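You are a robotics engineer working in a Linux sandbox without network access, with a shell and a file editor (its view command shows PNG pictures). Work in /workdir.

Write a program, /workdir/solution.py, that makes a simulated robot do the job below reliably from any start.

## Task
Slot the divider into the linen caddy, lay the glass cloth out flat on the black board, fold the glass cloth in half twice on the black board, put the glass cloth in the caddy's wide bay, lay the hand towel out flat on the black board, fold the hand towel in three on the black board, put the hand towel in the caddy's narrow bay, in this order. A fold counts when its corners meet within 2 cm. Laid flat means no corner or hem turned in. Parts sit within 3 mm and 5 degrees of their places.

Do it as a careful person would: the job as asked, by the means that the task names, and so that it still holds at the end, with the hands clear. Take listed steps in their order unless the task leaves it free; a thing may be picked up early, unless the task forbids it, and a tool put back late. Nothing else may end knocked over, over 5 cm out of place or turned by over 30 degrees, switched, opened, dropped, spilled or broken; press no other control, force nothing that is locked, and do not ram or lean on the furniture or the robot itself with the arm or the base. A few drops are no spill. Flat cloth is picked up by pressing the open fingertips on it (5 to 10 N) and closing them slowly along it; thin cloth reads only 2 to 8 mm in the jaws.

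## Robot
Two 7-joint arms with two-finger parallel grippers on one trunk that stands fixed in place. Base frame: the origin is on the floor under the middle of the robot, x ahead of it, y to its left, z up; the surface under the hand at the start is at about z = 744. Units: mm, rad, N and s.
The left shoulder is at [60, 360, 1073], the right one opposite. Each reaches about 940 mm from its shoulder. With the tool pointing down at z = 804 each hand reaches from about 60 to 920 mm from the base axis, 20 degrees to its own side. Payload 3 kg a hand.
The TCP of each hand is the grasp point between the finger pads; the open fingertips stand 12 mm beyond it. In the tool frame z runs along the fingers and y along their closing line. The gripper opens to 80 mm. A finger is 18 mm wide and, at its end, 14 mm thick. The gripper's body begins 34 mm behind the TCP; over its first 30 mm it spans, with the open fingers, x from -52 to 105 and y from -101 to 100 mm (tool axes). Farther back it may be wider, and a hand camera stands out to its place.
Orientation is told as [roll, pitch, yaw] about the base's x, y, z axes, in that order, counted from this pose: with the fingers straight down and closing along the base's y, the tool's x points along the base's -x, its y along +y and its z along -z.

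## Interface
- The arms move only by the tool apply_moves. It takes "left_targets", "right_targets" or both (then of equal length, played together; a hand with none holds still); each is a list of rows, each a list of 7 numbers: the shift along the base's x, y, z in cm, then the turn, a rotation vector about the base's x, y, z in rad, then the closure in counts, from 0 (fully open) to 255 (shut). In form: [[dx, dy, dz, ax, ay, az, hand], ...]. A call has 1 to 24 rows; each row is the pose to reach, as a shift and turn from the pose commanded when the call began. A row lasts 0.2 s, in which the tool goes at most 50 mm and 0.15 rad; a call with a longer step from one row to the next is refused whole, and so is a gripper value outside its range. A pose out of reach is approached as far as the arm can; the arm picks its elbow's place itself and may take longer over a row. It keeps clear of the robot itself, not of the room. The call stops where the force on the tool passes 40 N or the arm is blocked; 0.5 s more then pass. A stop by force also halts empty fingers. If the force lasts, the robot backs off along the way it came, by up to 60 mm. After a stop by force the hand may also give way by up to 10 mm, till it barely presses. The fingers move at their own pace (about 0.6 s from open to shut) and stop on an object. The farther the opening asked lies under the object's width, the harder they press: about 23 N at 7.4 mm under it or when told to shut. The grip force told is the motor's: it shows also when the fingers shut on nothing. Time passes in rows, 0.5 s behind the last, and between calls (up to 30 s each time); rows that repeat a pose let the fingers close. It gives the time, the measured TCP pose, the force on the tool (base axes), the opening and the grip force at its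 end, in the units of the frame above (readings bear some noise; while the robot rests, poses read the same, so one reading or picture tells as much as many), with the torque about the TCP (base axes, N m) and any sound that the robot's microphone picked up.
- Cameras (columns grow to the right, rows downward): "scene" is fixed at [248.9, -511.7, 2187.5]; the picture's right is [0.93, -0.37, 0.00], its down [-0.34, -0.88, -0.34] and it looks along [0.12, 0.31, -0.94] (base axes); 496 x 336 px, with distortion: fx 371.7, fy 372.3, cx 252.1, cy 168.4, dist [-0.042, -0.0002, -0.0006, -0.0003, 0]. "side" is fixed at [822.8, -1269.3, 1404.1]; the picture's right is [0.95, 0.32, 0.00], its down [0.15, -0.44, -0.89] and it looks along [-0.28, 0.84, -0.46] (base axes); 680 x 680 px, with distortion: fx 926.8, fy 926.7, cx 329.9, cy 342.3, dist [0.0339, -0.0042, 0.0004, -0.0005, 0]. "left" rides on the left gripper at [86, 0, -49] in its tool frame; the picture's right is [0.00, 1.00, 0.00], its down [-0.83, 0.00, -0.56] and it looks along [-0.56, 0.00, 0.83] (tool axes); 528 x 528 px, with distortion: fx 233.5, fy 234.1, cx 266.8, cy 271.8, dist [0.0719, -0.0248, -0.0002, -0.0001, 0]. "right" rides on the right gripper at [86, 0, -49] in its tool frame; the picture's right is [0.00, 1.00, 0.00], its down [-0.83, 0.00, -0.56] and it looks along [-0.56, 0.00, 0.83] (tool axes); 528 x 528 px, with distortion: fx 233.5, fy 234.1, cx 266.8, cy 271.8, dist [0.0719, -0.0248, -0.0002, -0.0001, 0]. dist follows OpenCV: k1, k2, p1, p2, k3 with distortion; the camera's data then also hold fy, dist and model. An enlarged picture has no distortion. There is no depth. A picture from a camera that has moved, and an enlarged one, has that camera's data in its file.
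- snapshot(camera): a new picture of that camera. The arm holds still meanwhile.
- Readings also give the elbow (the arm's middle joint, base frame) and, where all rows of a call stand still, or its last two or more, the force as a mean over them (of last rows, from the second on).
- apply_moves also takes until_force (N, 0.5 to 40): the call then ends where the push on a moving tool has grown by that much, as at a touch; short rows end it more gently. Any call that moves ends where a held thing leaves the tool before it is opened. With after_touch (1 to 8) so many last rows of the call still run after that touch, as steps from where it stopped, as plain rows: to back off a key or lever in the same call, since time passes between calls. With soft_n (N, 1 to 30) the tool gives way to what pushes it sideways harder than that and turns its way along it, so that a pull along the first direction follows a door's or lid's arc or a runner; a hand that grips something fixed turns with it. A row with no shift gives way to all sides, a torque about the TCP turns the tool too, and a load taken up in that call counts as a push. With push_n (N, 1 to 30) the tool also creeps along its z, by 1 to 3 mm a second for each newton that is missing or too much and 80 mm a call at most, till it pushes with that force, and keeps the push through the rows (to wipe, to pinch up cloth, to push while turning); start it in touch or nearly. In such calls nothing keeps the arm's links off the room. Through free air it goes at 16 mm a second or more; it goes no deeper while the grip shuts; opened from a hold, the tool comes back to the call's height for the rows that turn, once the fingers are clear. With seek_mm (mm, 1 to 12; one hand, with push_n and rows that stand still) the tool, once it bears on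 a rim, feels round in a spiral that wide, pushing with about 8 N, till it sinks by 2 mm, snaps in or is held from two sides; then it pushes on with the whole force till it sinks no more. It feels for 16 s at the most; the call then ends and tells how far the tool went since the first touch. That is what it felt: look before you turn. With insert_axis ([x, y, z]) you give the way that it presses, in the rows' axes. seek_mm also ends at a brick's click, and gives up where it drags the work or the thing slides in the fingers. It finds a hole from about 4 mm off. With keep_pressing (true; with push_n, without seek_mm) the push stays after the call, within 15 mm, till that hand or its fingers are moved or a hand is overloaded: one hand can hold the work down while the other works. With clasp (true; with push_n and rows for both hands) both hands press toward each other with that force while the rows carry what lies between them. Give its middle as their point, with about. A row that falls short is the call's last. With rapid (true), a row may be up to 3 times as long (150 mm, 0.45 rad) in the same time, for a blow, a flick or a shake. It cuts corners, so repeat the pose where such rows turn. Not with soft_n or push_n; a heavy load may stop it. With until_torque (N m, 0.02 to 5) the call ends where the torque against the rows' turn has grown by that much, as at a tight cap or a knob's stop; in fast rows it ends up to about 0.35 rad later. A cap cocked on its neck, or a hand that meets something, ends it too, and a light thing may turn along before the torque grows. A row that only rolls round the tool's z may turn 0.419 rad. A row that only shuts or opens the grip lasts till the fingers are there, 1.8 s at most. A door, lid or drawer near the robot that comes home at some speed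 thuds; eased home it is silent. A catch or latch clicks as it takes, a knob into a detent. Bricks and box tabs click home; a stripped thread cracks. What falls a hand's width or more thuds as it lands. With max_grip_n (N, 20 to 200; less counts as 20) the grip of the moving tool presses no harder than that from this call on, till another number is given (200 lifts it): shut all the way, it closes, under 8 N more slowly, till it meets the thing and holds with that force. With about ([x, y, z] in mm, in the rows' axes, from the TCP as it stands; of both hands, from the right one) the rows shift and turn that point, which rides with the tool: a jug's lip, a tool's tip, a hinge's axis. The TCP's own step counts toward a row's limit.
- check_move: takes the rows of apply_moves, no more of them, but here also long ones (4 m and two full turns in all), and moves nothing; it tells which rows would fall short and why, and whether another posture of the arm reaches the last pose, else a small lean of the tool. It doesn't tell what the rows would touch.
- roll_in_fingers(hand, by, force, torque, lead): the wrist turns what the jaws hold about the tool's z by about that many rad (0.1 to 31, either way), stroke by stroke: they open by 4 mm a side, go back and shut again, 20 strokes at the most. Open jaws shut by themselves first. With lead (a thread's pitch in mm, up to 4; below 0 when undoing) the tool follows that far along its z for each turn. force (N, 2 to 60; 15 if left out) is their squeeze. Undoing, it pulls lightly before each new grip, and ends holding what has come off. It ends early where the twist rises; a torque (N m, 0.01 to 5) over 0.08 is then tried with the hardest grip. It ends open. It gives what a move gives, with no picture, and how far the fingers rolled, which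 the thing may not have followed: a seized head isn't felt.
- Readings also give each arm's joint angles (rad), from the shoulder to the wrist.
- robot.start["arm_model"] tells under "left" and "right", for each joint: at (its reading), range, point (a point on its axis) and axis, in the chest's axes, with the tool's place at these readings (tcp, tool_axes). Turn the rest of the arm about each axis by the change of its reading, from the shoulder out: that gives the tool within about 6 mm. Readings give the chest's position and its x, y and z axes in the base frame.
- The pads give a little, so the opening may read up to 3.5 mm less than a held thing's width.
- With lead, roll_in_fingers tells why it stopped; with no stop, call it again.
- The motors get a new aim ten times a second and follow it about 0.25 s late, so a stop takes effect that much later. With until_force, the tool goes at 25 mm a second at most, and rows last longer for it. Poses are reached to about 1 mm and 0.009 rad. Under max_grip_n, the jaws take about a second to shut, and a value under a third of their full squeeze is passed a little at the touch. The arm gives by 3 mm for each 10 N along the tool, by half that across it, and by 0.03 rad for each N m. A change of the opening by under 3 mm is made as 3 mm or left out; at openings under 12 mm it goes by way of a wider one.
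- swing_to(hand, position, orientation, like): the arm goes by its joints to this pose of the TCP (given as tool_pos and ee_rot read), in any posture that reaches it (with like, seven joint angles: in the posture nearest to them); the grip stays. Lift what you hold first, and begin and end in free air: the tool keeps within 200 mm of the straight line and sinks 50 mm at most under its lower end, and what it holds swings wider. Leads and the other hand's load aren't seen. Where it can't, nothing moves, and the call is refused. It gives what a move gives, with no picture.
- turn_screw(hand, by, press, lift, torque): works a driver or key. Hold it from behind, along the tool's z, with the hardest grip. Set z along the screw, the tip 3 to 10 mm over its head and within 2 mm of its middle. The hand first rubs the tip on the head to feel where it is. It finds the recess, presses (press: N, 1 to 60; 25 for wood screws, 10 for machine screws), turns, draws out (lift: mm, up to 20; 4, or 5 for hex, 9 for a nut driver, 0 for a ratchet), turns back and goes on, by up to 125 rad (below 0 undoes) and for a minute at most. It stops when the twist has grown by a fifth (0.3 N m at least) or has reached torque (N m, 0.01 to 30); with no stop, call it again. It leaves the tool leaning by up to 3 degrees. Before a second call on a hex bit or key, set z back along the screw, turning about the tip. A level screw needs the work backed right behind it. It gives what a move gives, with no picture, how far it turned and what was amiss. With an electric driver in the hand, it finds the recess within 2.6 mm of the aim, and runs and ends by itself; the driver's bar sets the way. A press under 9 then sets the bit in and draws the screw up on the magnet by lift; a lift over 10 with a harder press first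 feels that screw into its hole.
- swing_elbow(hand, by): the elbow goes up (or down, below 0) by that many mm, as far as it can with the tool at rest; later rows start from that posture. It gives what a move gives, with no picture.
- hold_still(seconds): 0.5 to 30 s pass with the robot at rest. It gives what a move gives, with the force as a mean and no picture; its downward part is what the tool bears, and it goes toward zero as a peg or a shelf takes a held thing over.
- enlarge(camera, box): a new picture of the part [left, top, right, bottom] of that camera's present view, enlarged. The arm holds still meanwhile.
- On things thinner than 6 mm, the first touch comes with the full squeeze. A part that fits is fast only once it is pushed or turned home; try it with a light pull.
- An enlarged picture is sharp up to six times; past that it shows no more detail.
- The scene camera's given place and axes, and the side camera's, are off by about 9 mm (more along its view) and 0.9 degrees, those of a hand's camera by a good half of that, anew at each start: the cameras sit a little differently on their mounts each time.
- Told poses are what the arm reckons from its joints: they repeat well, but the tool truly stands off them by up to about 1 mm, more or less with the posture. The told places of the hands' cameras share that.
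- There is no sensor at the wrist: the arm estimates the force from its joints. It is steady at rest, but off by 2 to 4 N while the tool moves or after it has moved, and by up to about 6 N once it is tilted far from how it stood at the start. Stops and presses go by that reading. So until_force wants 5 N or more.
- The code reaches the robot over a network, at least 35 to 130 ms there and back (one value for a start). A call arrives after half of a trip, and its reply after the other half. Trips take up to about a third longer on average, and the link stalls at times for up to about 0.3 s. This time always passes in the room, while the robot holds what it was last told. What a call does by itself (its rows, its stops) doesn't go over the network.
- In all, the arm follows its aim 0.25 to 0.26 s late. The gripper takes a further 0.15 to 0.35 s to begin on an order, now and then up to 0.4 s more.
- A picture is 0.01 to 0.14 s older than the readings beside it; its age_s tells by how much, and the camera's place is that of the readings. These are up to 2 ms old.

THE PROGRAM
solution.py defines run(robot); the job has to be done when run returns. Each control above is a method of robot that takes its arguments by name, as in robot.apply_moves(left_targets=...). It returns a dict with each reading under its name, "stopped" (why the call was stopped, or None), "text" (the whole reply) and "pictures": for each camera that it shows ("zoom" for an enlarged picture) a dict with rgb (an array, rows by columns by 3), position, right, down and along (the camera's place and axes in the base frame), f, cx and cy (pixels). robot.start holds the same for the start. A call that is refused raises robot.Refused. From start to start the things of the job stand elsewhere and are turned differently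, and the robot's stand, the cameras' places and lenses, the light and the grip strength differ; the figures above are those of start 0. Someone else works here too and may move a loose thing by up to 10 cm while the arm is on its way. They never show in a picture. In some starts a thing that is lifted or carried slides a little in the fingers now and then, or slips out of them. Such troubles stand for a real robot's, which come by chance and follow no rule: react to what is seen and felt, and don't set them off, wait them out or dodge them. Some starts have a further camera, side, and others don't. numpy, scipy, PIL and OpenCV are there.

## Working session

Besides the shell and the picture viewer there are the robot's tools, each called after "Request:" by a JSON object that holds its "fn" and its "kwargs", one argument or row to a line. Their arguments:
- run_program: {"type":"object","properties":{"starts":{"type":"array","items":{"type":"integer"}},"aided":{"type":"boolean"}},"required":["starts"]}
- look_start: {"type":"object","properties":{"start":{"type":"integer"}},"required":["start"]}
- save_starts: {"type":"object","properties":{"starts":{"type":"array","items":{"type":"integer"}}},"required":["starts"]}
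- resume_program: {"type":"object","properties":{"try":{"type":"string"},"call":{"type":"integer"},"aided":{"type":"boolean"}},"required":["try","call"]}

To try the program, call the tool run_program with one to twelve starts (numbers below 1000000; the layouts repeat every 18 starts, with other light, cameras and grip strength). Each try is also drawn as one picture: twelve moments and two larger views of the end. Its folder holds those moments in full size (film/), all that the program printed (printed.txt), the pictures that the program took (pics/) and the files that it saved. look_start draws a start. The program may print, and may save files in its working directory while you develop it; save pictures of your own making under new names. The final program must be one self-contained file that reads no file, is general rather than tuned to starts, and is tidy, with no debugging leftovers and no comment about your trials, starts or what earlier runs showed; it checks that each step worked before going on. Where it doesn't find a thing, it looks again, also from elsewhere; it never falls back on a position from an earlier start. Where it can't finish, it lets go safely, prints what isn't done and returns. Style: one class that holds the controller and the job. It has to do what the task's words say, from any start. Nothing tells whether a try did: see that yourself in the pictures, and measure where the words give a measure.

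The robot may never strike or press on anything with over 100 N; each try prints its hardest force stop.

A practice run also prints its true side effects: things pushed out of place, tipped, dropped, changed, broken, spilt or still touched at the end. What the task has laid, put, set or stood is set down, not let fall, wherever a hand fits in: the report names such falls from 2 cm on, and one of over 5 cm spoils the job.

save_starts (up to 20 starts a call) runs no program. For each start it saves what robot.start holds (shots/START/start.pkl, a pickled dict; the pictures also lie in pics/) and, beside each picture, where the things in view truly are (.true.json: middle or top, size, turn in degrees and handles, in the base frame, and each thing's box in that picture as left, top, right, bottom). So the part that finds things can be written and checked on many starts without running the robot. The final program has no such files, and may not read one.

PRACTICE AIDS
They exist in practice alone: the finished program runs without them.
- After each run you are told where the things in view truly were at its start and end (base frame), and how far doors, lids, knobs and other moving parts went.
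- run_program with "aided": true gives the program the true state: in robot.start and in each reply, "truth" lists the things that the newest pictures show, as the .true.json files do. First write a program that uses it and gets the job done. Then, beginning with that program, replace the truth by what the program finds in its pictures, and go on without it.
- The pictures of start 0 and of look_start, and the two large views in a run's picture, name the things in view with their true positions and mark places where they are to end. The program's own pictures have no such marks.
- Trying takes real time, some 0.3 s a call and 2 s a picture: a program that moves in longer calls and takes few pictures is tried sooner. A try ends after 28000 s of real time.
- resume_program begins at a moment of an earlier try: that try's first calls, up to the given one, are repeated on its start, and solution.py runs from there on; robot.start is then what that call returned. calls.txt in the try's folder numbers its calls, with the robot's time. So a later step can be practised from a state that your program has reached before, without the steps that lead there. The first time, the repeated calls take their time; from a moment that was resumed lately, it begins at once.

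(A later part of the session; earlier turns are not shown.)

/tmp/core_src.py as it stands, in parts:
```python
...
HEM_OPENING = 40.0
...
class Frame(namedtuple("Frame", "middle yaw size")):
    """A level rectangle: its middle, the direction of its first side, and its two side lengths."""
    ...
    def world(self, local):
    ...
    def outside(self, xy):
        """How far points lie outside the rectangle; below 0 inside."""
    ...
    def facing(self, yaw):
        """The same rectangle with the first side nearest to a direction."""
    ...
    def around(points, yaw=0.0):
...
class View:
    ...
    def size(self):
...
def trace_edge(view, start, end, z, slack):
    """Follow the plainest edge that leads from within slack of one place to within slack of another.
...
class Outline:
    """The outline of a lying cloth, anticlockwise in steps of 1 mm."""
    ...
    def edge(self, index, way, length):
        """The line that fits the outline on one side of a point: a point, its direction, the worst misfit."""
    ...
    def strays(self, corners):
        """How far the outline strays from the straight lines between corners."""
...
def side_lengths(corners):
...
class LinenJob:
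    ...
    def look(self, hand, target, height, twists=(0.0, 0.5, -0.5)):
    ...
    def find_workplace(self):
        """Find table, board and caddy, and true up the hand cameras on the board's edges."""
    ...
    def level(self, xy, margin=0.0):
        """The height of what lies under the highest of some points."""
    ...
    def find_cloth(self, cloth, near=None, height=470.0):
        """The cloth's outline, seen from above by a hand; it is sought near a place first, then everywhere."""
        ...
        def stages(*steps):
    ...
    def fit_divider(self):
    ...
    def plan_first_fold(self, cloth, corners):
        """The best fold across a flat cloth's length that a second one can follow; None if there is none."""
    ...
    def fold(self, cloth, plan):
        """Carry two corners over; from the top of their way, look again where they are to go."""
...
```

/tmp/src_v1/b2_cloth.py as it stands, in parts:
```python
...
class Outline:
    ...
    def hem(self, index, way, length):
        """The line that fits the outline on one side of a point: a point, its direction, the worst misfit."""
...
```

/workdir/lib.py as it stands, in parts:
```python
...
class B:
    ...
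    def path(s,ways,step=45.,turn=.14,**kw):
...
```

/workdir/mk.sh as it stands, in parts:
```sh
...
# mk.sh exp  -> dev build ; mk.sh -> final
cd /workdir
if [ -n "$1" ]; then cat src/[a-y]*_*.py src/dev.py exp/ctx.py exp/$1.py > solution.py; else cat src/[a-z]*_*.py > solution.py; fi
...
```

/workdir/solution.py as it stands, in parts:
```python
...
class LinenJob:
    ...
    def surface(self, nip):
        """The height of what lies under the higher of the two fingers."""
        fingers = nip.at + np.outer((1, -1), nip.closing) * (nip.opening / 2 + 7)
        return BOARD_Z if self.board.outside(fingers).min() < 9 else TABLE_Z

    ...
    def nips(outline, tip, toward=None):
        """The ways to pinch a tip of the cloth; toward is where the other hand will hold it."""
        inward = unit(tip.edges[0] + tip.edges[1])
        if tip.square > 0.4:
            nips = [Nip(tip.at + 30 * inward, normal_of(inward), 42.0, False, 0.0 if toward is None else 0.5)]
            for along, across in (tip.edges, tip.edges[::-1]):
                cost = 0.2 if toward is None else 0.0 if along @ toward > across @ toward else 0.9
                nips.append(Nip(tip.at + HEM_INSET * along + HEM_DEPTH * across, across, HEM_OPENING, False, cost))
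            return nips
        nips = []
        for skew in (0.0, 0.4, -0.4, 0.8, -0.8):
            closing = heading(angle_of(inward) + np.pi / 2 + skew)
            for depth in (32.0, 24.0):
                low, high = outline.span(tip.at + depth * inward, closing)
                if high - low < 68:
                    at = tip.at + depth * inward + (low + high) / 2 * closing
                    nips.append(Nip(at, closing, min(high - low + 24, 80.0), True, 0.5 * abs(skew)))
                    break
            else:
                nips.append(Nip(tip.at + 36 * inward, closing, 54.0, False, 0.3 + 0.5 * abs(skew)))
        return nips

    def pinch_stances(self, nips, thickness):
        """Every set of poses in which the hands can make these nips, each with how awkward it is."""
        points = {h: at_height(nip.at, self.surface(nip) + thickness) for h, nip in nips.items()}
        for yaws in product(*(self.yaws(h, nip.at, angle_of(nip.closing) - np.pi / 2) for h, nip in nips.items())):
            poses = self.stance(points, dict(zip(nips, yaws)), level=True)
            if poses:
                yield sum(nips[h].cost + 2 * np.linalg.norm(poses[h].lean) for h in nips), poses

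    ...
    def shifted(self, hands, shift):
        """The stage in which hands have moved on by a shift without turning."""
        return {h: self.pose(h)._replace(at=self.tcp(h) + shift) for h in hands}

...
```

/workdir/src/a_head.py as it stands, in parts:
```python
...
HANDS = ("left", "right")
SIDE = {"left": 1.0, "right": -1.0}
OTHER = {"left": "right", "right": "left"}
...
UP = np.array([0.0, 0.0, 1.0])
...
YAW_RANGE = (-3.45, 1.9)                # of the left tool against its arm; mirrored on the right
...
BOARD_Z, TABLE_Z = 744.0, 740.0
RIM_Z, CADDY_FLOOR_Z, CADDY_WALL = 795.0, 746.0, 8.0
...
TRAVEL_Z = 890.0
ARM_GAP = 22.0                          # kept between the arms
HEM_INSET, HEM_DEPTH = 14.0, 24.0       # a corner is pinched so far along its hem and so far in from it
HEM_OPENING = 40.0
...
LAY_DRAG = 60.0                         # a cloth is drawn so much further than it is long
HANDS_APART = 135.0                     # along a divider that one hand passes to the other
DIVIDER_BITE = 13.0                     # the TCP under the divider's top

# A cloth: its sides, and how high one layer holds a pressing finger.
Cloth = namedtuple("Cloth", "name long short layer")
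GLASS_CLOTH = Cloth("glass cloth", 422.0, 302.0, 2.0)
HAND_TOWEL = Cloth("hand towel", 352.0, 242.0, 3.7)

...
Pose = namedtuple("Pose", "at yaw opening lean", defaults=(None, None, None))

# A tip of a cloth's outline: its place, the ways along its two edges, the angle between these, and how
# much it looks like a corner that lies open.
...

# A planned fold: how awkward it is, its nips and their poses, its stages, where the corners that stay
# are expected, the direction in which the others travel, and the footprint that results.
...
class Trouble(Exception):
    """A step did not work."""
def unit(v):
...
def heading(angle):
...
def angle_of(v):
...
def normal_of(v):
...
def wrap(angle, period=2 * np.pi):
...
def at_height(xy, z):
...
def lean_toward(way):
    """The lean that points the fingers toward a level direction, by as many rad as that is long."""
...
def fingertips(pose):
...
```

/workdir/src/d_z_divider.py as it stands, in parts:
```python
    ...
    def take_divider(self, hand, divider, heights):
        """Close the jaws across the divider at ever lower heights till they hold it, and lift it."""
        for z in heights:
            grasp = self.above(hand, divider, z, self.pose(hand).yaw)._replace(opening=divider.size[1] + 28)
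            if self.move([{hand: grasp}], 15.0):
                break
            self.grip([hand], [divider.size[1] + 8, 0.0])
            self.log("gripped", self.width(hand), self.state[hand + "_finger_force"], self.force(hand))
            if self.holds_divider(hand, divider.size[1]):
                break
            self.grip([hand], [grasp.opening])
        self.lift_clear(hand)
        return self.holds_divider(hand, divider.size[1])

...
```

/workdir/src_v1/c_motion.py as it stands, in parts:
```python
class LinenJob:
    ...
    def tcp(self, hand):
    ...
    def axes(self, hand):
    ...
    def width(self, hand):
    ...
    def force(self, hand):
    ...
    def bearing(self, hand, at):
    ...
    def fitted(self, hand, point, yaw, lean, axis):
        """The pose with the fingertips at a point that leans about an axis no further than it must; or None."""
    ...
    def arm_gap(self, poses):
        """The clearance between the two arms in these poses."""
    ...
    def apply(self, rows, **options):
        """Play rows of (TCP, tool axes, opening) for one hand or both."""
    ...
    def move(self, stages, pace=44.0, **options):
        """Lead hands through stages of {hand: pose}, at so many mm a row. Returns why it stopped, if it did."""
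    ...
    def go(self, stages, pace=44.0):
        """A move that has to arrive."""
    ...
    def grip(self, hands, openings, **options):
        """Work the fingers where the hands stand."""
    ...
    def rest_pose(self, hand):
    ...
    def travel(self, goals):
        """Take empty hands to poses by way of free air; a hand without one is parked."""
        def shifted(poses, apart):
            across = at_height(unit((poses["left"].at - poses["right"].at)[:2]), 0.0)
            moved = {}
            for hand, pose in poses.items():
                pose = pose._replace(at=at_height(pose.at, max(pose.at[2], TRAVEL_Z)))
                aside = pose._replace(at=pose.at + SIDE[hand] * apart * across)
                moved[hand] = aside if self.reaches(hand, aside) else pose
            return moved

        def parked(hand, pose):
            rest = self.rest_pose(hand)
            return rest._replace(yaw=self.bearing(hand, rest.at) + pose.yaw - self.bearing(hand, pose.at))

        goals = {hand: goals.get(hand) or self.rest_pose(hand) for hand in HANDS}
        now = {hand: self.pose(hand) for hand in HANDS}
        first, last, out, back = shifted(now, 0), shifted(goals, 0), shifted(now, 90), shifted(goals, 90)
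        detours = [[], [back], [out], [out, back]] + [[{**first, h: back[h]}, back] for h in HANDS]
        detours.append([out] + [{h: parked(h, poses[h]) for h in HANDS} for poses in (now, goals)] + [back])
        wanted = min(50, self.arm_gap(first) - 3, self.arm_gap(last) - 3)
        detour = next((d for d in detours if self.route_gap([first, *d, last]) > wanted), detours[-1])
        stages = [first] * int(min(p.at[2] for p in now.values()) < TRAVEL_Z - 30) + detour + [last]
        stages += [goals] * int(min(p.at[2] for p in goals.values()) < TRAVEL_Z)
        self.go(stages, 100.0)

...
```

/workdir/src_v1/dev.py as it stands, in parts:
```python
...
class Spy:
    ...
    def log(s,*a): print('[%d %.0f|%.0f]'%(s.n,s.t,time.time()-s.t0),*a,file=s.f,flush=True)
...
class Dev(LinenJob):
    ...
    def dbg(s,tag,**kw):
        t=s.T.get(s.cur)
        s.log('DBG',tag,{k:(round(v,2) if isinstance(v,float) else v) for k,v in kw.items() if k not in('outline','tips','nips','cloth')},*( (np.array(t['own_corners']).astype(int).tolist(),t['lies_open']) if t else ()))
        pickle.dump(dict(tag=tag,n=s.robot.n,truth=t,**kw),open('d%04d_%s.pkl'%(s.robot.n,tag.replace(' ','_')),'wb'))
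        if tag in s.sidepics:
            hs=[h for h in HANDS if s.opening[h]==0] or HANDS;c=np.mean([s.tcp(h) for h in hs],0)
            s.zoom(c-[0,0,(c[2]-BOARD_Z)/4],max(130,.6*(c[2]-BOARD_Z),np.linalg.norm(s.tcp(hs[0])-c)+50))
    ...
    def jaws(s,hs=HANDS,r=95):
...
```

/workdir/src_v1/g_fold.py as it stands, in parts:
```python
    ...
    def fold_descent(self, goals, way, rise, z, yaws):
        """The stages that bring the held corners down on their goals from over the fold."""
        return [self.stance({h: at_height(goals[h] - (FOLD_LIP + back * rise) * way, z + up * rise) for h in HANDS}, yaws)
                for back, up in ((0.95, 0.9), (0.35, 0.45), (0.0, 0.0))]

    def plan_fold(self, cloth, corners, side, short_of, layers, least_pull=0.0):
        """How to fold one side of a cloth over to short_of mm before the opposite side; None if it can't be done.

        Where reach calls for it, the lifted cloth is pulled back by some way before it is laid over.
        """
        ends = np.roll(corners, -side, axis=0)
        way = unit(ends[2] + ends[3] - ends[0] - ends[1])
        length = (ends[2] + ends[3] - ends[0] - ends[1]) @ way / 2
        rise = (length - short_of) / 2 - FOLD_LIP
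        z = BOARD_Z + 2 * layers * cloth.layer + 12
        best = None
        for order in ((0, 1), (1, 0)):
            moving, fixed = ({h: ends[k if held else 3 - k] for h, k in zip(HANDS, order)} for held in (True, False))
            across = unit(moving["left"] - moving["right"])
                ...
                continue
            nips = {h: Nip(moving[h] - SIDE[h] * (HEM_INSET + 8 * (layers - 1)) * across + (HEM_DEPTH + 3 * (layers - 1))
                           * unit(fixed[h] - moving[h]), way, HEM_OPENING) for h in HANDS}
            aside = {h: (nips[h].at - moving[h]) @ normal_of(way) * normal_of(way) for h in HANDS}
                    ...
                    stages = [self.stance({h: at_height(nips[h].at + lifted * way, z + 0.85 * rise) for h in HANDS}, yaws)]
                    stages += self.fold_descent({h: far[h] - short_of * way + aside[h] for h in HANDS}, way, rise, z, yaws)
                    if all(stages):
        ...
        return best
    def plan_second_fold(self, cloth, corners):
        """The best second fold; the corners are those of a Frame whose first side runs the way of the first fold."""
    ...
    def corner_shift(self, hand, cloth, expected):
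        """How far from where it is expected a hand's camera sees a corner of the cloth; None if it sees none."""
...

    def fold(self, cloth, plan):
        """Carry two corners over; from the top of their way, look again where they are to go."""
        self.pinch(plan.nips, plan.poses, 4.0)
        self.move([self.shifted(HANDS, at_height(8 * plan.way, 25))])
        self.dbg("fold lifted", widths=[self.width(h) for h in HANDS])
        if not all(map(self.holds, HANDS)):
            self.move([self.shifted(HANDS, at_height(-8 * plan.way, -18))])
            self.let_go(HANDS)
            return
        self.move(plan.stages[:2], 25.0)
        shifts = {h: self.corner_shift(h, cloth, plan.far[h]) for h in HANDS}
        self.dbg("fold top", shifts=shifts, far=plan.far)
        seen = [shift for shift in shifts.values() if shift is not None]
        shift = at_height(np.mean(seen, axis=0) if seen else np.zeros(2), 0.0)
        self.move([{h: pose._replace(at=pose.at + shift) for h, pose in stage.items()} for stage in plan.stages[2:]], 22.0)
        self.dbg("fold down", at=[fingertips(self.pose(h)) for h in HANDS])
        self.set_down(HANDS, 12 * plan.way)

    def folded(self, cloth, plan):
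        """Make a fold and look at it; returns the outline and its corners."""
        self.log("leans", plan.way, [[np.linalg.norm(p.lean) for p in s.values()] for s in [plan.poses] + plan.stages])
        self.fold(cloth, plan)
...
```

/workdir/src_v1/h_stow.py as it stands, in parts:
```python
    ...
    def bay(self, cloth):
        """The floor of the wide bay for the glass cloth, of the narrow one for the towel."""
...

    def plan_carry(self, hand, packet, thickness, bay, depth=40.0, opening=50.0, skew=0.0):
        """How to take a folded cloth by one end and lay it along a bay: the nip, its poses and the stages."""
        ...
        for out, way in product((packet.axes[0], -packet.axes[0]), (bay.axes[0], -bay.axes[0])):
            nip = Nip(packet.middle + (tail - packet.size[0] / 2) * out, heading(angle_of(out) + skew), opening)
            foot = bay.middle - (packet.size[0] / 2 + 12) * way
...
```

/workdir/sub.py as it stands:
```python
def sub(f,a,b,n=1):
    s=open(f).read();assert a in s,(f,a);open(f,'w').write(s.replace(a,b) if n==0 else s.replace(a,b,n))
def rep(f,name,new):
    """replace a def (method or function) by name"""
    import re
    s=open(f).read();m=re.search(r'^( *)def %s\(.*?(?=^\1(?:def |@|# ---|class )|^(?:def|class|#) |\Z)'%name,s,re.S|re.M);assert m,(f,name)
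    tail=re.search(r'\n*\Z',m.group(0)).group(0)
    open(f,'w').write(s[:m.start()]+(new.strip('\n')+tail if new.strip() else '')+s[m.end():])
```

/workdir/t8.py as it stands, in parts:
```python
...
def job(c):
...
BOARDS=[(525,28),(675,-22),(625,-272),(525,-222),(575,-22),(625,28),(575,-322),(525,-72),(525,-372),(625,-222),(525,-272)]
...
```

```bash
cd /workdir && cat > src/e_pinch.py <<'E'

    # ------------------------------------------------------------------ pinching cloth

    def surface(self, nip):
        """The height of what lies under the higher of the two fingers."""
        return self.level(nip.fingers(), 9.0)

    def nips(self, cloth, outline, tip, toward=None):
        """The ways to pinch a tip of the cloth; toward is where the other hand will hold it."""
        inward = unit(tip.edges[0] + tip.edges[1])
        nips = []
        if tip.square > 0.4:
            for along, across in (tip.edges, tip.edges[::-1]):
                nips.append(Nip.at_edge(tip.at + HEM_INSET * along, across, cloth.bite, cloth.layer)._replace(cost=tip.misses))
        for skew in (0.0, 0.4, -0.4, 0.8, -0.8):
            closing = heading(angle_of(inward) + np.pi / 2 + skew)
            cost = 0.5 * abs(skew) + 1.3 * (tip.square > 0.4)
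            for depth in (32.0, 24.0):
                low, high = outline.span(tip.at + depth * inward, closing)
                if high - low < 68:
                    at = tip.at + depth * inward + (low + high) / 2 * closing
                    nips.append(Nip(at, closing, min(high - low + 24, 80.0), 0.0, cost + 0.5 * tip.misses))
                    break
            if high - low > 50:
                nips.append(Nip(tip.at + 36 * inward, closing, 54.0, 0.0, cost + 0.3))
        for nip in nips:
            crowded = self.heap is not None and self.heap.outside(nip.fingers()).min() < 8
            yield nip._replace(cost=nip.cost + 2.0 * crowded + (0.0 if toward is None else 0.9 * abs(nip.closing @ toward) ** 2))

    def pinch_stances(self, nips, thickness):
        """Every set of poses in which the hands can make these nips, each with how awkward it is."""
        points = {h: at_height(nip.at, self.surface(nip) + thickness) for h, nip in nips.items()}
        dips = {h: lean_toward(nip.dip * nip.closing) for h, nip in nips.items()}
        for yaws in product(*(self.yaws(h, nip.at, angle_of(nip.closing) - np.pi / 2) for h, nip in nips.items())):
            poses = self.stance(points, dict(zip(nips, yaws)), dips)
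            if poses:
                yield sum(nips[h].cost + 2 * np.linalg.norm(poses[h].lean - dips[h]) for h in nips), poses

    def holds(self, hand):
        return self.opening[hand] == 0 and self.width(hand) > 0.45

    @staticmethod
    def over(nips, poses, height):
        """The poses with the open fingertips a height over their nips."""
        return {h: p._replace(at=p.at + (height + 9 * np.linalg.norm(p.lean)) * UP, opening=nips[h].opening)
                for h, p in poses.items()}

    def pinch(self, nips, poses, slack, lift):
        """Press the open fingertips down, from slack mm over the poses on, close them along the cloth and lift.

        Returns whether every hand holds; if not, all have let go again.
        """
        self.move([self.over(nips, poses, slack + 12), self.over(nips, poses, slack)], 30.0)
        self.apply({h: [(self.tcp(h), self.axes(h), gap) for gap in [nips[h].opening] * int(3 + slack / 3) + [0.0, 0.0]]
                    for h in poses}, push_n=PINCH_PUSH)
        if max(map(self.width, poses)) > 25:
            self.grip(poses, [0.0])
        self.log("pinched", [(h, nips[h].dip > 0, fingertips(self.pose(h))[2] - self.surface(nips[h]), self.width(h), self.state[h + "_finger_force"], self.force(h)[2]) for h in poses])
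        self.move([self.shifted(poses, lift)])
        self.log("lifted", [self.width(h) for h in poses])
        if all(map(self.holds, poses)):
            return True
        if any(map(self.holds, poses)):
            self.move([{h: self.pose(h)._replace(at=poses[h].at + at_height(-8 * nips[h].closing * (nips[h].dip > 0), 6))
                        for h in poses}])
        self.let_go(poses)
        return False

    def shifted(self, hands, shift):
        """The stage in which hands have moved on by a shift without turning."""
        return {h: self.pose(h)._replace(at=self.tcp(h) + shift) for h in hands}

    def let_go(self, hands, away=(0.0, 0.0), opening=60.0):
        """Open the fingers and draw them off the cloth; a leaning hand rises as they part."""
        rise = max(abs(self.axes(h)[2, 1]) for h in hands) * opening / 2
        if rise > 3:
            self.grip(hands, [max(map(self.width, hands)) + 14])
            self.move([self.shifted(hands, at_height(0.5 * np.asarray(away), rise))])
        self.grip(hands, [opening])
        self.move([self.shifted(hands, at_height(away, height)) for height in (28, 110)])
E
cat > src/f_spread.py <<'E'

    # ------------------------------------------------------------------ spreading

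    def room(self, xy, overhang=25.0):
        """How far points are from the caddy, the other cloth and from hanging too far over the table's edge."""
        gaps = [overhang - self.table.outside(xy), self.caddy.outside(xy)]
        return np.min(gaps + [self.heap.outside(xy)] if self.heap else gaps, axis=0)

    def strain(self, hand, xy):
        """How far points on the table lie outside the ring in which a hand works upright."""
        span = np.linalg.norm(xy - self.shoulder[hand][:2], axis=-1)
        return np.maximum(span - 760, 0) + np.maximum(350 - span, 0)

    def pair_strain(self, left, right):
        """The same for both hands at once, and how far each is in the way of the other's arm."""
        total = 0.0
        for hand, own, other in (("left", left, right), ("right", right, left)):
            arm = own - self.shoulder[hand][:2]
            wrist = own - 220 * arm / np.linalg.norm(arm, axis=-1, keepdims=True)
            total += self.strain(hand, own) + 0.5 * np.maximum(190 - np.linalg.norm(other - wrist, axis=-1), 0)
        return total

    def plan_place(self, depth, width):
        """Where to lay a sheet: its first side leads away from the robot, and each hand reaches its two corners.

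        Laid lengthwise it has to fit the board; laid crosswise, one of its ends should suit both hands.
        """
        ticks = np.arange(-200, 201, 5.0)
        middles = self.board.world(np.stack(np.meshgrid(ticks, ticks), -1).reshape(-1, 1, 2))
        best = None
        for turned in np.arange(-14, 17) * 0.05:
            sheet = Frame(np.zeros(2), self.board.yaw + turned, np.array([depth, width]))
            corners = middles + sheet.corners()
            grips = middles + sheet._replace(size=sheet.size - (16, 2 * HEM_INSET)).corners()
            rim = np.concatenate([corners, (corners + np.roll(corners, 1, axis=1)) / 2], axis=1)
            overhang = self.board.outside(corners)
            room = np.concatenate([self.room(rim), self.room(corners[:, ::3] - 60 * sheet.axes[0], np.inf) + 30], axis=1)
            strain = np.concatenate([self.strain("right", grips[:, :2]), self.strain("left", grips[:, 2:])], axis=1)
            cost = ((strain ** 2).sum(axis=1) / 80 + 0.3 * np.maximum(60 - room, 0).max(axis=1)
                    + 0.03 * np.linalg.norm(middles[:, 0] - self.board.middle, axis=1))
            if depth > width:
                cost += (0.02 * np.maximum(overhang + 35, 0) ** 2 + 10 * np.maximum(overhang + 18, 0)).sum(axis=1) + 30 * abs(turned)
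            else:
                cost += 0.002 * (np.maximum(overhang + 25, 0) ** 2).sum(axis=1) + 2 * np.maximum(50 - room, 0).sum(axis=1)
                cost += np.min([self.pair_strain(grips[:, a], grips[:, a ^ 1]) for a in range(4)], axis=0) + 8 * abs(turned)
            if best is None or cost.min() < best[0]:
                best = cost.min(), sheet._replace(middle=middles[np.argmin(cost), 0])
        return best[1]

    def plan_trail(self, hand, length):
        """Where one hand starts and ends drawing the cloth out, so that each end comes to lie by one hand."""
        ticks = np.arange(-300, 301, 20.0)
        middles = self.board.world(np.stack(np.meshgrid(ticks, ticks), -1).reshape(-1, 1, 2))
        best = None
        for turned in np.arange(0, 8) * 0.1:
            way = SIDE[hand] * normal_of(heading(self.board.yaw + turned))
            line = middles + np.linspace(-length / 2, length / 2, 7)[:, None] * way
            start = line[:, 0] - 70 * way
            cost = (self.strain(hand, line[:, -1]) + self.strain(OTHER[hand], line[:, 0])
                    + 3 * np.maximum(np.linalg.norm(start - self.shoulder[hand][:2], axis=1) - 840, 0)
                    + np.maximum(150 - self.room(line), 0).sum(axis=1) / 2 + np.maximum(50 - self.room(start), 0)
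                    + 0.2 * np.linalg.norm(middles[:, 0] - self.board.middle, axis=1) + 20 * turned)
            k = np.argmin(cost)
            if best is None or cost[k] < best[0]:
                best = cost[k], start[k], line[k, -1]
        return best[1:]

    def set_down(self, hands, away=(0.0, 0.0)):
        """Lower what the hands still hold to the table, then let go."""
        if any(self.holds(h) and self.tcp(h)[2] > BOARD_Z + 60 for h in hands):
            self.move([{h: Pose(at_height(self.tcp(h), RIM_Z - 10)) for h in hands}], 35.0)
        self.let_go(hands, away)

    def trail(self, cloth, hand):
        """Lift the cloth by the tip that a hand holds and draw it out, so that a corner trails; returns where to."""
        length = np.hypot(cloth.long, cloth.short) - 20
        start, end = self.plan_trail(hand, length)
        top, pose = BOARD_Z + length + 20, self.pose(hand)
        twist = np.clip(pose.yaw - self.bearing(hand, pose.at), -1.2, 1.2)
        points = [at_height(0.8 * pose.at[:2] + 0.2 * start, top - 100), at_height(start, top), at_height(start, top - 40),
                  at_height(end + 0.15 * (start - end), BOARD_Z + 70), at_height(end, BOARD_Z + 22)]
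        self.move([{hand: Pose(at, self.bearing(hand, at) + twist)} for at in points], 42.0)
        self.set_down([hand], 15 * unit(end - start))
        return end + unit(start - end) * length / 2

    def plan_single(self, cloth, outline, tips):
        """How one hand best takes the tip that is likeliest a corner: the tip, its nip and the pose."""
        options = [((0.4 + tip.square + 0.5 * (tip.angle < 1.3) + 0.003 * np.linalg.norm(tip.at - outline.middle))
                    * np.exp(-0.3 * tip.misses - 0.25 * cost - 0.03 * abs(poses[hand].yaw - self.bearing(hand, tip.at))
                             - 0.002 * self.strain(hand, self.board.middle)), [tip], {hand: nip}, poses)
                   for tip in tips for nip in self.nips(cloth, outline, tip) for hand in HANDS
                   for cost, poses in self.pinch_stances({hand: nip}, cloth.layer)]
        if not options:
            raise Trouble("no part of the %s can be pinched" % cloth.name)
        return max(options, key=lambda option: option[0])[1:]

    def held_stance(self, points, yaws):
        """A stance for hands that hold cloth, with yaws as near to the wanted ones as the wrists allow."""
        twists = {h: SIDE[h] * (yaws[h] - self.bearing(h, points[h])) for h in points}
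        return self.stance(points, {h: yaws[h] + SIDE[h] * (np.clip(twists[h], YAW_RANGE[0] + 0.05, YAW_RANGE[1] - 0.05) - twists[h])
                                    for h in points})

    def plan_hang(self, poses, stretch, place):
        """The stages from two pinches up till the cloth hangs free, those that lay it on a place, and their cost.

        It is laid away from the robot, and dragged a little as it touches, which turns its lowest hem out.
        """
        first = {h: fingertips(poses[h])[:2] for h in HANDS}
        centre, across = (first["left"] + first["right"]) / 2, first["left"] - first["right"]
        swing = wrap(place.yaw + np.pi / 2 - angle_of(across))
        drop, end = place.size[0] - HEM_LIP, place.size[0] / 2 - HEM_LIP

        def stage(middle, z, share=1.0):
            half = (np.linalg.norm(across) + share * stretch) / 2 * heading(angle_of(across) + share * swing)
            return self.held_stance({h: at_height(middle + SIDE[h] * half, BOARD_Z + z) for h in HANDS},
                                    {h: poses[h].yaw + share * swing for h in HANDS})

        for drag in (100.0, 80.0, 60.0, 40.0, 20.0):
            touch = end - drop - drag - 10
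            start = place.world([(touch - 25, SIDE[h] * place.size[1] / 2) for h in HANDS])
            if start[:, 0].min() > 215 and all(np.linalg.norm(xy - self.shoulder[h][:2]) > 240 for h, xy in zip(HANDS, start)):
                break
        up = [stage(centre + share * (start.mean(axis=0) - centre), rise * (drop + 30), share)
              for share, rise in ((0.0, 0.25), (0.15, 0.65), (0.4, 0.9), (0.7, 1.0), (1.0, 1.0))]
        down = [stage(place.world((x, 0)), z)
                for x, z in ((touch, drop), (touch + 45 + drag, drop - 45), (end - 45, 36), (end, 7))]
        if not all(up + down):
            return None, None, np.inf
        wrung = max(abs(poses[h].yaw + swing - last[h].yaw) for h in HANDS for last in down)
        return up, down, 1.5 * wrung + 0.3 * abs(swing)

    def plan_pair(self, cloth, outline, tips, length, place):
        """How to hang the cloth by two tips that are at most a length apart, and lay it on a place; or None."""
        choices = []
        for left, right in (tips, tips[::-1]):
            across = unit(left.at - right.at)
            if abs(wrap(angle_of(across) - np.pi / 2)) < 2.0:
                choices += [({"left": a, "right": b}, across) for a in self.nips(cloth, outline, left, -across)
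                            for b in self.nips(cloth, outline, right, across)]
        slack = np.clip(length - np.linalg.norm(tips[0].at - tips[1].at), 0, 15)
        best = None
        for nips, across in sorted(choices, key=lambda choice: sum(nip.cost for nip in choice[0].values())):
            if best and sum(nip.cost for nip in nips.values()) > best.cost - 0.3:
                break
            gathered = sum(0.3 * nip.opening * abs(nip.closing @ across) for nip in nips.values())
            for cost, poses in self.pinch_stances(nips, cloth.layer):
                if best is None or cost < best.cost:
                    up, down, awkward = self.plan_hang(poses, slack - gathered, place)
                    cost += awkward + max(60 - self.arm_gap(poses), 0) / 40
                    if up and (best is None or cost < best.cost):
                        best = Hang(cost, tips, nips, poses, up, down, place)
        return best

    def hang_out(self, cloth, plan):
        """Lift the cloth by the two tips that the hands hold and lay it down; returns where it is then."""
        if not self.move(plan.up) and all(map(self.holds, HANDS)):
            self.dbg("taut")
            self.move(plan.down, 34.0)
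        holding = [h for h in HANDS if self.holds(h)]
        if len(holding) == 1 and self.tcp(holding[0])[2] > TRAVEL_Z:
            self.move([{OTHER[holding[0]]: self.rest_pose(OTHER[holding[0]])}])
            return self.trail(cloth, holding[0])
        where = (self.tcp("left") + self.tcp("right"))[:2] / 2 - 0.45 * plan.place.size[0] * plan.place.axes[0]
        self.log("laid", plan.place, [(self.width(h), np.linalg.norm(self.pose(h).lean)) for h in HANDS])
        self.set_down(HANDS, 12 * plan.place.axes[0])
        return where if holding else None

    def flat_corners(self, cloth, outline):
        """The cloth's corners if it lies flat with all its corners and hems out, else None."""
        corners, blunt = outline.corners(self.board.yaw)
        sides = side_lengths(corners)
        errors = sides - np.roll([cloth.long, cloth.short] * 2, int(sides[0] < sides[1]))
        skew = np.linalg.norm(corners[0] - corners[2]) - np.linalg.norm(corners[1] - corners[3])
        self.log("flat?", errors, skew, blunt, outline.strays(corners), outline.area / cloth.long / cloth.short, self.board.outside(outline.points).max())
        if (-15 < errors.min() and errors.max() < 22 and abs(skew) < 20 and blunt < 7 and outline.strays(corners) < 18
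                and outline.area > 0.95 * cloth.long * cloth.short):
            return corners
        return None

    def likely_hems(self, cloth, outline, tips):
        """Pairs of tips that a whole, uncovered hem seems to join: (likelihood, the two tips, the hem's length)."""
        oblong = outline.area > 0.72 * cloth.long * cloth.short

        def corner_like(tip):
            least = 0.6 if tip.angle < 1.4 else 0.35 if tip.angle < 1.8 else 0.25 if oblong else 0.08
            return (least + (1 - least) * tip.square) * np.exp(-0.3 * tip.misses)

        for one, two in combinations(tips, 2):
            for length in (cloth.short, cloth.long):
                error = np.linalg.norm(one.at - two.at) - length
                leeway = 25 if error > 0 else 25 + 18 * (2 - one.square - two.square)
                odds = corner_like(one) * corner_like(two) * np.exp(-(error / leeway) ** 2)
                if odds > 0.02:
                    shown = trace_edge(outline.view, one.at, two.at, BOARD_Z + cloth.layer, 8)[1]
                    odds *= np.exp(-np.sum(~shown) / 6)
                    if odds > (0.02 if oblong else 0.1):
                        yield odds, (one, two), length

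    def best_hang(self, cloth, outline, pairs):
        """The most promising way to hang the cloth, of pairs as likely_hems gives them; or None."""
        places, best = {}, (0.0, None)
        for odds, tips, length in sorted(pairs, key=lambda pair: -pair[0]):
            if odds > best[0]:
                if length not in places:
                    places[length] = self.plan_place(cloth.long if length == cloth.short else cloth.short, min(length, cloth.long + 50))
                plan = self.plan_pair(cloth, outline, tips, length, places[length])
                self.log("option", odds, [t.at for t in tips], length, plan and plan.cost)
                if plan and odds * np.exp(-0.15 * plan.cost) > best[0]:
                    best = odds * np.exp(-0.15 * plan.cost), plan
        return best[1]

    def spread(self, cloth, near=None):
        """Lay a cloth out flat on the board, where it can be folded; returns the plan of the first fold.

        A heap is drawn out by one tip and then stretched between its two ends, which bares a hem. Hung by the
        corners of a bare hem, the cloth falls open; the last time, that is a short hem.
        """
        shunned, trailed, most_open, stalled = [], False, 0.0, 0
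        for attempt in range(self.tries):
            outline = self.find_cloth(cloth, near)
            corners = self.flat_corners(cloth, outline)
            tips = [tip._replace(misses=sum(count for at, count in shunned if np.linalg.norm(tip.at - at) < 60))
                    for tip in outline.tips()]
            self.dbg("look", outline=outline.points, tips=[(t.at, unit(t.edges[0] + t.edges[1]), t.square) for t in tips], cloth=cloth.name)
            if corners is not None and self.board.outside(outline.points).max() < 0:
                plan = self.plan_first_fold(cloth, corners)
                if plan:
                    return plan
            share = outline.area / (cloth.long * cloth.short)
            stalled = 0 if share > min(1.05 * most_open, 0.8) else stalled + 1
            most_open = max(most_open, share)
            pairs = [(odds * (1.0 if length == cloth.short else 0.5), pair, length)
                     for odds, pair, length in self.likely_hems(cloth, outline, tips) if stalled < 2]
            if trailed:
                ends = sorted(combinations(tips, 2), key=lambda p: -np.linalg.norm(p[0].at - p[1].at) - 25 * (p[0].square + p[1].square))
                pairs += [(odds, pair, np.hypot(cloth.long, cloth.short)) for odds, pair in zip((0.2, 0.12), ends)]
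            hang = self.best_hang(cloth, outline, pairs)
            tried, nips, poses = hang[1:4] if hang else self.plan_single(cloth, outline, tips)
            self.dbg("pair", nips={h: tuple(n) for h, n in nips.items()})
            if self.travel(self.over(nips, poses, 70)) or not self.pinch(nips, poses, 4.0 if share > 0.7 else 9.0,
                                                                         (30 if hang else 100) * UP):
                shunned, near = shunned + [(tip.at, 1.0) for tip in tried], outline.middle
            elif hang:
                shunned, near, trailed = [(at, 0.4) for at in hang.place.corners()[1:3]], self.hang_out(cloth, hang), False
            else:
                shunned, near, trailed, most_open = [], self.trail(cloth, *nips), True, 0.0
        raise Trouble("the %s would not lie flat" % cloth.name)
E
cat > /tmp/ed.py <<'E'
import sys;sys.path.insert(0,'/workdir')
from sub import *
f='/workdir/src/a_head.py'
s=open(f).read()
a=s.index('HEM_INSET, HEM_DEPTH');b=s.index('HANDS_APART')
s=s[:a]+'''HEM_INSET = 12.0                        # a corner is pinched so far along its hem
HEM_LIP = 25.0                          # a hem that is let go lands so far beyond the fingers
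PINCH_PUSH = 7.0                        # N
PINCH_DRAW = 18.0                       # closing draws the cloth so far toward the pinch
'''+s[b:]
s=s.replace('''# A cloth: its sides, and how high one layer holds a pressing finger.
Cloth = namedtuple("Cloth", "name long short layer")
GLASS_CLOTH = Cloth("glass cloth", 422.0, 302.0, 2.0)
HAND_TOWEL = Cloth("hand towel", 352.0, 242.0, 3.7)''','''# A cloth: its sides, how high one layer holds a pressing finger, and how much of a hem the fingers take.
Cloth = namedtuple("Cloth", "name long short layer bite")
GLASS_CLOTH = Cloth("glass cloth", 422.0, 302.0, 2.0, 26.0)
HAND_TOWEL = Cloth("hand towel", 352.0, 242.0, 3.7, 27.0)''')
a=s.index('# A tip of a cloth');b=s.index('# A planned fold')
s=s[:a]+'''# A tip of a cloth's outline: its place, the ways along its two edges, the angle between these, how much
# it looks like a corner that lies open, and how often it has been tried.
Tip = namedtuple("Tip", "at edges angle square misses", defaults=(0.0,))

# A planned hang: how awkward it is, the tips, their nips and poses, the stages up and down, and the place.
Hang = namedtuple("Hang", "cost tips nips poses up down place")

'''+s[b:]
s+='''

class Nip(namedtuple("Nip", "at closing opening dip cost")):
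    """A way to pinch cloth: where, along what line and from what opening the fingers close, by what angle the
    finger behind dips under the one ahead, and how much less it is liked than the best way."""

    @staticmethod
    def at_edge(at, inward, bite, thickness, gap=14.0):
        """One finger on the cloth and one beside it, which turns the edge up between them."""
        return Nip(at + (bite - gap) / 2 * inward, inward, bite + gap, thickness / (bite + gap + 10), 0.0)

    def fingers(self):
        return self.at + np.outer((1, -1), self.closing) * (self.opening / 2 + 7)

'''
open(f,'w').write(s)
f='/workdir/src/c_motion.py'
rep(f,'stance','''
    def stance(self, points, yaws, dips=None):
        """Poses that bring the fingertips of one hand or both to points; None if there are none.

        Hands that come close lean apart. With dips, a hand leans by these along its closing line and by no more.
        """
        for splay in np.arange(5) * 0.08:
            poses = {}
            for hand, point in points.items():
                lean = lean_toward(splay * unit(points.get(OTHER[hand], point) - point))
                axis = lean_toward(heading(yaws[hand] if dips else self.bearing(hand, point)))
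                poses[hand] = self.fitted(hand, point, yaws[hand], (lean @ axis) * axis + dips[hand] if dips else lean, axis)
                if poses[hand] is None:
                    return None
            if len(poses) == 1 or self.arm_gap(poses) > ARM_GAP:
                return poses
        return None
''')
sub(f,'''        self.go(stages, 100.0)''','''        return self.move(stages, 100.0)''')
sub(f,'''a hand without one is parked."""''','''a hand without one is parked. Returns why it stopped, if it did."""''')
E
python3 /tmp/ed.py; grep -n "travel(" src/*.py
```

```text
src/c_motion.py:211:    def travel(self, goals):
src/d_look.py:35:        self.travel({hand: self.view_pose(hand, target, height, twists)[0]})
src/d_look.py:39:        self.travel({})
src/d_look.py:90:        self.travel({hand: pose._replace(at=at, lean=self.lean_for(hand, at))})
src/f_spread.py:240:            if self.travel(self.over(nips, poses, 70)) or not self.pinch(nips, poses, 4.0 if share > 0.7 else 9.0,
```

```bash
cd /workdir && cat > /tmp/ed.py <<'E'
import sys;sys.path.insert(0,'/workdir')
from sub import *
f='/workdir/src/g_fold.py'
sub(f,'FOLD_LIP','HEM_LIP',0)
sub(f,'2 * layers * cloth.layer + 12','2 * layers * cloth.layer + 5')
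sub(f,'''            nips = {h: Nip(moving[h] - SIDE[h] * (HEM_INSET + 8 * (layers - 1)) * across + (HEM_DEPTH + 3 * (layers - 1))
                           * unit(fixed[h] - moving[h]), way, HEM_OPENING) for h in HANDS}''','''            nips = {h: Nip.at_edge(moving[h] - SIDE[h] * (HEM_INSET + 8 * (layers - 1)) * across, unit(fixed[h] - moving[h]),
                                   cloth.bite + 6 * (layers - 1), layers * cloth.layer) for h in HANDS}''')
sub(f,"far[h] - short_of * way + aside[h]","far[h] - (short_of + 3 * (layers - 1)) * way + aside[h]")
rep(f,'fold','''
    def fold(self, cloth, plan):
        """Carry two corners over; from the top of their way, look again where they are to go.

        Returns False if it hasn't taken them up.
        """
        if self.travel(self.over(plan.nips, plan.poses, 70)):
            return False
        self.dbg("fold hover", nips={h: tuple(n) for h, n in plan.nips.items()}, seen=[self.corner_shift(h, cloth, plan.nips[h].at) for h in HANDS])
        if not self.pinch(plan.nips, plan.poses, 4.0, at_height(8 * plan.way, 25)):
            return False
        self.move(plan.stages[:2], 25.0)
        shifts = {h: self.corner_shift(h, cloth, plan.far[h]) for h in HANDS}
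        self.dbg("fold top", shifts=shifts, far=plan.far)
        seen = [shift for shift in shifts.values() if shift is not None]
        shift = at_height(np.mean(seen, axis=0) if seen else np.zeros(2), 0.0)
        self.move([{h: pose._replace(at=pose.at + shift) for h, pose in stage.items()} for stage in plan.stages[2:]], 22.0)
        self.dbg("fold down", at=[fingertips(self.pose(h)) for h in HANDS], way=plan.way, w=[self.width(h) for h in HANDS])
        self.set_down(HANDS, 12 * plan.way)
        return True
''')
rep(f,'folded','''
    def measure(self, cloth, frame):
        """The outline and the corners of a folded cloth that lies about a footprint."""
        outline = self.find_cloth(cloth, frame.middle, 380.0)
        corners, blunt = outline.corners(frame.yaw)
        self.dbg("look", outline=outline.points, cloth=cloth.name, sides=side_lengths(corners), blunt=blunt, corners=corners.round().tolist())
        return outline, corners
''')
f='/workdir/src/h_stow.py'
sub(f,'bay, depth=40.0, opening=50.0, skew=0.0)','bay, depth=40.0, gap=18.0)')
sub(f,'nip = Nip(packet.middle + (tail - packet.size[0] / 2) * out, heading(angle_of(out) + skew), opening)','nip = Nip.at_edge(packet.middle + packet.size[0] / 2 * out, -out, depth, thickness, gap)')
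sub('/workdir/src/dev.py',"if k not in('outline','tips','nips','cloth')","if k not in('outline','tips','nips','cloth','corners')")
E
python3 /tmp/ed.py; cat > exp/e13.py <<'E'
class Exp(Dev):
    sidepics=('fold down','taut','carry');tries=9
    def stow(s,c,o):
      for i in range(2):
        P=Frame.around(o.points);P=P.facing(P.yaw+np.pi/2*np.argmax(P.size));h='right'
        v=(34.,46.)[s.k//2%2];cost,nips,poses,st,way=s.plan_carry(h,P,c.layer*(4 if c is GLASS_CLOTH else 3),s.bay(c),v)
        s.log('stow',v,cost,way,P);s.dbg('pair',nips={h:tuple(nips[h])})
        s.travel(s.over(nips,poses,70))
        if s.pinch(nips,poses,6.,at_height(8*nips[h].closing,25)):
            s.jaws([h]);s.move(st[:2],30.);s.dbg('carry',w=s.width(h));s.move(st[2:3],30.);s.move(st[3:],22.);s.dbg('carry',w=s.width(h));s.let_go([h],10*way)
            s.look(h,s.bay(c).middle,330);s.dbg('stowed');return
        o=s.measure(c,P)[0]
    def main(s):
        s.find_workplace()
        s.fit_divider()
        c=HAND_TOWEL if s.k%2 else GLASS_CLOTH;s.cur=c.name
        if s.k%2: s.heap=Frame(np.array(s.T['glass cloth']['centre'][:2]),0.,np.array([200.,230]))
        for i in range(3):
            p=s.spread(c);s.tries=3
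            if s.fold(c,p):break
        for i in range(3):
            o,C=s.measure(c,p.after);q=s.plan_second_fold(c,C)
            if s.fold(c,q):break
        s.stow(c,s.measure(c,q.after)[0])
        s.travel({})
E
cat > t12.py <<'E'
from t8 import *
for c in BOARDS:
    j=job(c);out=[];t=time.time()
    for cl in(GLASS_CLOTH,HAND_TOWEL):
        j.heap=Frame(j.board.world((170,380)),0.,np.array([190.,220])) if cl is GLASS_CLOTH else None
        A=j.plan_place(cl.long,cl.short);B=j.plan_place(cl.short,cl.long);D=j.plan_place(cl.short,cl.long+50)
        def can(F,side,L,to):
            pts=np.vstack([np.linspace(a,b,50,endpoint=False) for a,b in zip(F.corners(),np.roll(F.corners(),-1,0))]);o=Outline(None,pts,True)
            T=[min(o.tips(),key=lambda t:np.linalg.norm(t.at-q)) for q in F.corners()]
            p=j.plan_pair(cl,o,(T[side],T[(side+1)%4]),L,to);return '-' if p is None else '%.1f'%p.cost
        f=j.plan_first_fold(cl,A.corners())
        out.append('%s A%s%.2f B%s%.2f D%.2f A>A %s %s A>B %s %s B>A %s %s B>B %s %s fold %s'%(cl.name[0],A.middle-c,A.yaw,B.middle-c,B.yaw,D.yaw,can(A,3,cl.short,A),can(A,1,cl.short,A),can(A,0,cl.long,B),can(A,2,cl.long,B),can(B,0,cl.short,A),can(B,2,cl.short,A),can(B,3,cl.long,B),can(B,1,cl.long,B),f and '%.1f'%f.cost))
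    print(c,*out,'%.0fs'%(time.time()-t),sep='\n  ')
E
python3 t12.py | sed 's/  */ /g' | paste - - - -
```

```text
(525, 28)	 g A[ 15. -20.]0.00 B[60. 15.]-0.40 D-0.40 A>A 0.2 0.0 A>B 1.5 0.5 B>A 0.8 - B>B 0.0 0.1 fold -0.2	 h A[0. 0.]0.00 B[-5. 15.]0.25 D0.10 A>A 0.0 0.0 A>B 0.5 0.9 B>A 1.5 1.1 B>B 0.2 0.0 fold -0.2	 7s
(675, -22)	 g A[-30. 20.]0.00 B[-60. 50.]-0.25 D0.25 A>A 0.0 2.4 A>B 4.3 4.1 B>A 2.4 - B>B 0.0 0.2 fold 0.8	 h A[-55. 20.]0.00 B[-65. 50.]-0.55 D-0.45 A>A 0.0 0.2 A>B 2.5 2.0 B>A 2.1 4.0 B>B 0.0 0.5 fold -0.2	 9s
(625, -272)	 g A[-10. 20.]0.15 B[-45. 55.]0.35 D0.30 A>A 0.0 2.1 A>B - 1.6 B>A - 0.4 B>B 0.4 0.0 fold 0.6	 h A[-20. 5.]0.50 B[-45. 15.]0.25 D0.30 A>A 2.1 0.8 A>B - 0.4 B>A - 0.5 B>B 0.2 0.0 fold 0.2	 10s
(525, -222)	 g A[5. 0.]0.20 B[-45. 55.]0.35 D0.30 A>A 2.1 0.0 A>B - 0.5 B>A - 0.4 B>B 0.4 0.0 fold -0.2	 h A[30. 50.]0.10 B[-15. 15.]0.25 D0.25 A>A 0.0 0.0 A>B - 0.5 B>A - 0.4 B>B 0.2 0.0 fold -0.2	 13s
(575, -22)	 g A[0. 0.]0.00 B[-50. 55.]-0.35 D0.45 A>A 0.2 0.0 A>B 3.0 1.1 B>A 1.8 2.9 B>B 0.0 0.2 fold -0.2	 h A[0. 0.]0.00 B[-90. 15.]0.15 D0.10 A>A 0.0 0.0 A>B 1.3 1.3 B>A 2.8 1.1 B>B 0.2 0.0 fold -0.2	 7s
(625, 28)	 g A[-25. -25.]0.00 B[-50. 55.]-0.35 D0.00 A>A 0.2 0.1 A>B 2.5 3.1 B>A 2.0 - B>B 0.0 0.2 fold -0.1	 h A[-20. -10.]0.00 B[-95. 25.]0.25 D0.10 A>A 0.0 0.0 A>B 1.6 3.1 B>A 1.3 1.2 B>B 0.1 0.0 fold -0.2	 8s
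(575, -322)	 g A[-5. 10.]0.20 B[-60. 15.]0.00 D0.30 A>A 0.0 1.7 A>B - 1.2 B>A - 0.5 B>B 0.0 0.0 fold 0.6	 h A[-20. 5.]0.50 B[-15. 10.]0.20 D0.15 A>A - - A>B - 0.6 B>A - - B>B 0.2 0.0 fold 0.4	 21s
(525, -72)	 g A[20. 35.]0.00 B[-20. 60.]0.45 D0.55 A>A 0.0 0.0 A>B 0.6 0.7 B>A 3.1 0.3 B>B 0.4 0.0 fold -0.2	 h A[0. 0.]0.00 B[-15. 15.]-0.25 D-0.15 A>A 0.0 0.0 A>B 1.0 0.5 B>A 1.9 1.5 B>B 0.0 0.2 fold -0.2	 6s
(525, -372)	 g A[-5. 10.]0.20 B[-40. 15.]0.00 D0.25 A>A 0.0 1.6 A>B - 0.5 B>A - 0.5 B>B 0.0 0.0 fold 0.6	 h A[-20. 5.]0.50 B[-25. 20.]0.10 D0.10 A>A - - A>B - 1.2 B>A - - B>B 0.0 0.0 fold 0.4	 23s
(625, -222)	 g A[-15. 30.]0.10 B[-45. 55.]0.35 D0.30 A>A 0.0 1.5 A>B - 1.1 B>A - 0.4 B>B 0.4 0.0 fold 0.8	 h A[-55. 60.]0.05 B[ 0. 20.]0.35 D0.35 A>A 0.0 0.3 A>B - 0.6 B>A - 0.4 B>B 0.2 0.0 fold -0.2	 12s
(525, -272)	 g A[5. 5.]0.20 B[10. 15.]-0.05 D0.30 A>A 2.0 0.2 A>B - 0.5 B>A - 1.2 B>B 0.0 0.0 fold -0.0	 h A[5. 5.]0.30 B[ 0. 10.]0.20 D0.20 A>A 0.8 0.6 A>B - 0.4 B>A - 0.5 B>B 0.2 0.0 fold 0.3	 11s
```

```bash
cd /workdir && cat > /tmp/ed.py <<'E'
import sys;sys.path.insert(0,'/workdir')
from sub import *
f='/workdir/src/f_spread.py'
s=open(f).read()
a=s.index('        for drag in (100.0');b=s.index('    def plan_pair')
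s=s[:a]+'''        for drag in (100.0, 75.0, 50.0, 30.0, 10.0):
            touch = end - drop - drag - 10
            start = place.world([(touch - 25, SIDE[h] * place.size[1] / 2) for h in HANDS])
            if (start[:, 0].min() > 215 and all(np.linalg.norm(xy - self.shoulder[h][:2]) > 240 for h, xy in zip(HANDS, start))
                    and stage(start.mean(axis=0), drop + 30) and stage(place.world((touch, 0)), drop)):
                break
        up = [stage(centre + share * (start.mean(axis=0) - centre), rise * (drop + 30), share)
              for share, rise in ((0.0, 0.25), (0.15, 0.65), (0.4, 0.9), (0.7, 1.0), (1.0, 1.0))]
        down = [stage(place.world((x, 0)), z)
                for x, z in ((touch, drop), (touch + 45 + drag, drop - 45), (end - 45, 36), (end, 7))]
        if not all(up + down):
            return None, None, np.inf
        wrung = max(abs(poses[h].yaw + swing - last[h].yaw) for h in HANDS for last in down)
        return up, down, 1.5 * wrung + 0.3 * abs(swing) + (100 - drag) / 200

'''+s[b:]
open(f,'w').write(s)
E
python3 /tmp/ed.py; python3 t12.py | sed 's/  */ /g; s/[AB]\[[^]]*\]//g; s/D[-0-9.]* //' | paste - - - -
```

```text
(525, 28)	 g 0.00 -0.40 A>A 0.3 0.1 A>B 1.5 0.5 B>A 0.9 - B>B 0.0 0.1 fold -0.2	 h 0.00 0.25 A>A 0.1 0.1 A>B 0.5 0.9 B>A 1.6 1.2 B>B 0.2 0.0 fold -0.2	 9s
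(675, -22)	 g 0.00 -0.25 A>A 0.0 2.4 A>B 4.3 4.1 B>A 2.4 - B>B 0.0 0.2 fold 0.8	 h 0.00 -0.55 A>A 0.0 0.2 A>B 2.5 2.0 B>A 2.1 4.0 B>B 0.0 0.5 fold -0.2	 13s
(625, -272)	 g 0.15 0.35 A>A 0.0 2.1 A>B - 1.6 B>A - 0.4 B>B 0.4 0.0 fold 0.6	 h 0.50 0.25 A>A 2.1 0.8 A>B - 0.4 B>A - 0.5 B>B 0.2 0.0 fold 0.2	 15s
(525, -222)	 g 0.20 0.35 A>A 2.6 0.5 A>B - 1.0 B>A - 0.9 B>B 0.9 0.5 fold -0.2	 h 0.10 0.25 A>A 0.2 0.3 A>B - 0.5 B>A - 0.7 B>B 0.2 0.0 fold -0.2	 16s
(575, -22)	 g 0.00 -0.35 A>A 0.2 0.0 A>B 3.2 1.3 B>A 1.8 2.9 B>B 0.2 0.5 fold -0.2	 h 0.00 0.15 A>A 0.0 0.0 A>B 1.5 1.4 B>A 2.8 1.1 B>B 0.3 0.1 fold -0.2	 7s
(625, 28)	 g 0.00 -0.35 A>A 0.2 0.1 A>B 2.5 3.1 B>A 2.0 - B>B 0.0 0.2 fold -0.1	 h 0.00 0.25 A>A 0.0 0.0 A>B 1.6 3.1 B>A 1.3 1.2 B>B 0.1 0.0 fold -0.2	 8s
(575, -322)	 g 0.20 0.00 A>A 0.1 1.8 A>B - 1.3 B>A - 0.7 B>B 0.1 0.1 fold 0.6	 h 0.50 0.20 A>A 2.9 0.7 A>B - 0.6 B>A - 0.7 B>B 0.2 0.0 fold 0.4	 15s
(525, -72)	 g 0.00 0.45 A>A 0.2 0.2 A>B 1.0 1.1 B>A 3.3 0.6 B>B 0.8 0.3 fold -0.2	 h 0.00 -0.25 A>A 0.1 0.1 A>B 1.0 0.5 B>A 2.0 1.7 B>B 0.0 0.2 fold -0.2	 8s
(525, -372)	 g 0.20 0.00 A>A 0.4 2.0 A>B - 0.7 B>A - 0.9 B>B 0.1 0.1 fold 0.6	 h 0.50 0.10 A>A 3.3 1.2 A>B - 1.2 B>A - 1.0 B>B 0.0 0.0 fold 0.4	 16s
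(625, -222)	 g 0.10 0.35 A>A 0.1 1.6 A>B - 1.1 B>A - 0.5 B>B 0.4 0.0 fold 0.8	 h 0.05 0.35 A>A 0.3 0.6 A>B - 0.6 B>A - 0.6 B>B 0.2 0.0 fold -0.2	 16s
(525, -272)	 g 0.20 -0.05 A>A 2.4 0.5 A>B - 0.7 B>A - 1.5 B>B 0.2 0.2 fold -0.0	 h 0.30 0.20 A>A 1.0 0.7 A>B - 0.4 B>A - 0.6 B>B 0.2 0.0 fold 0.3	 17s
```

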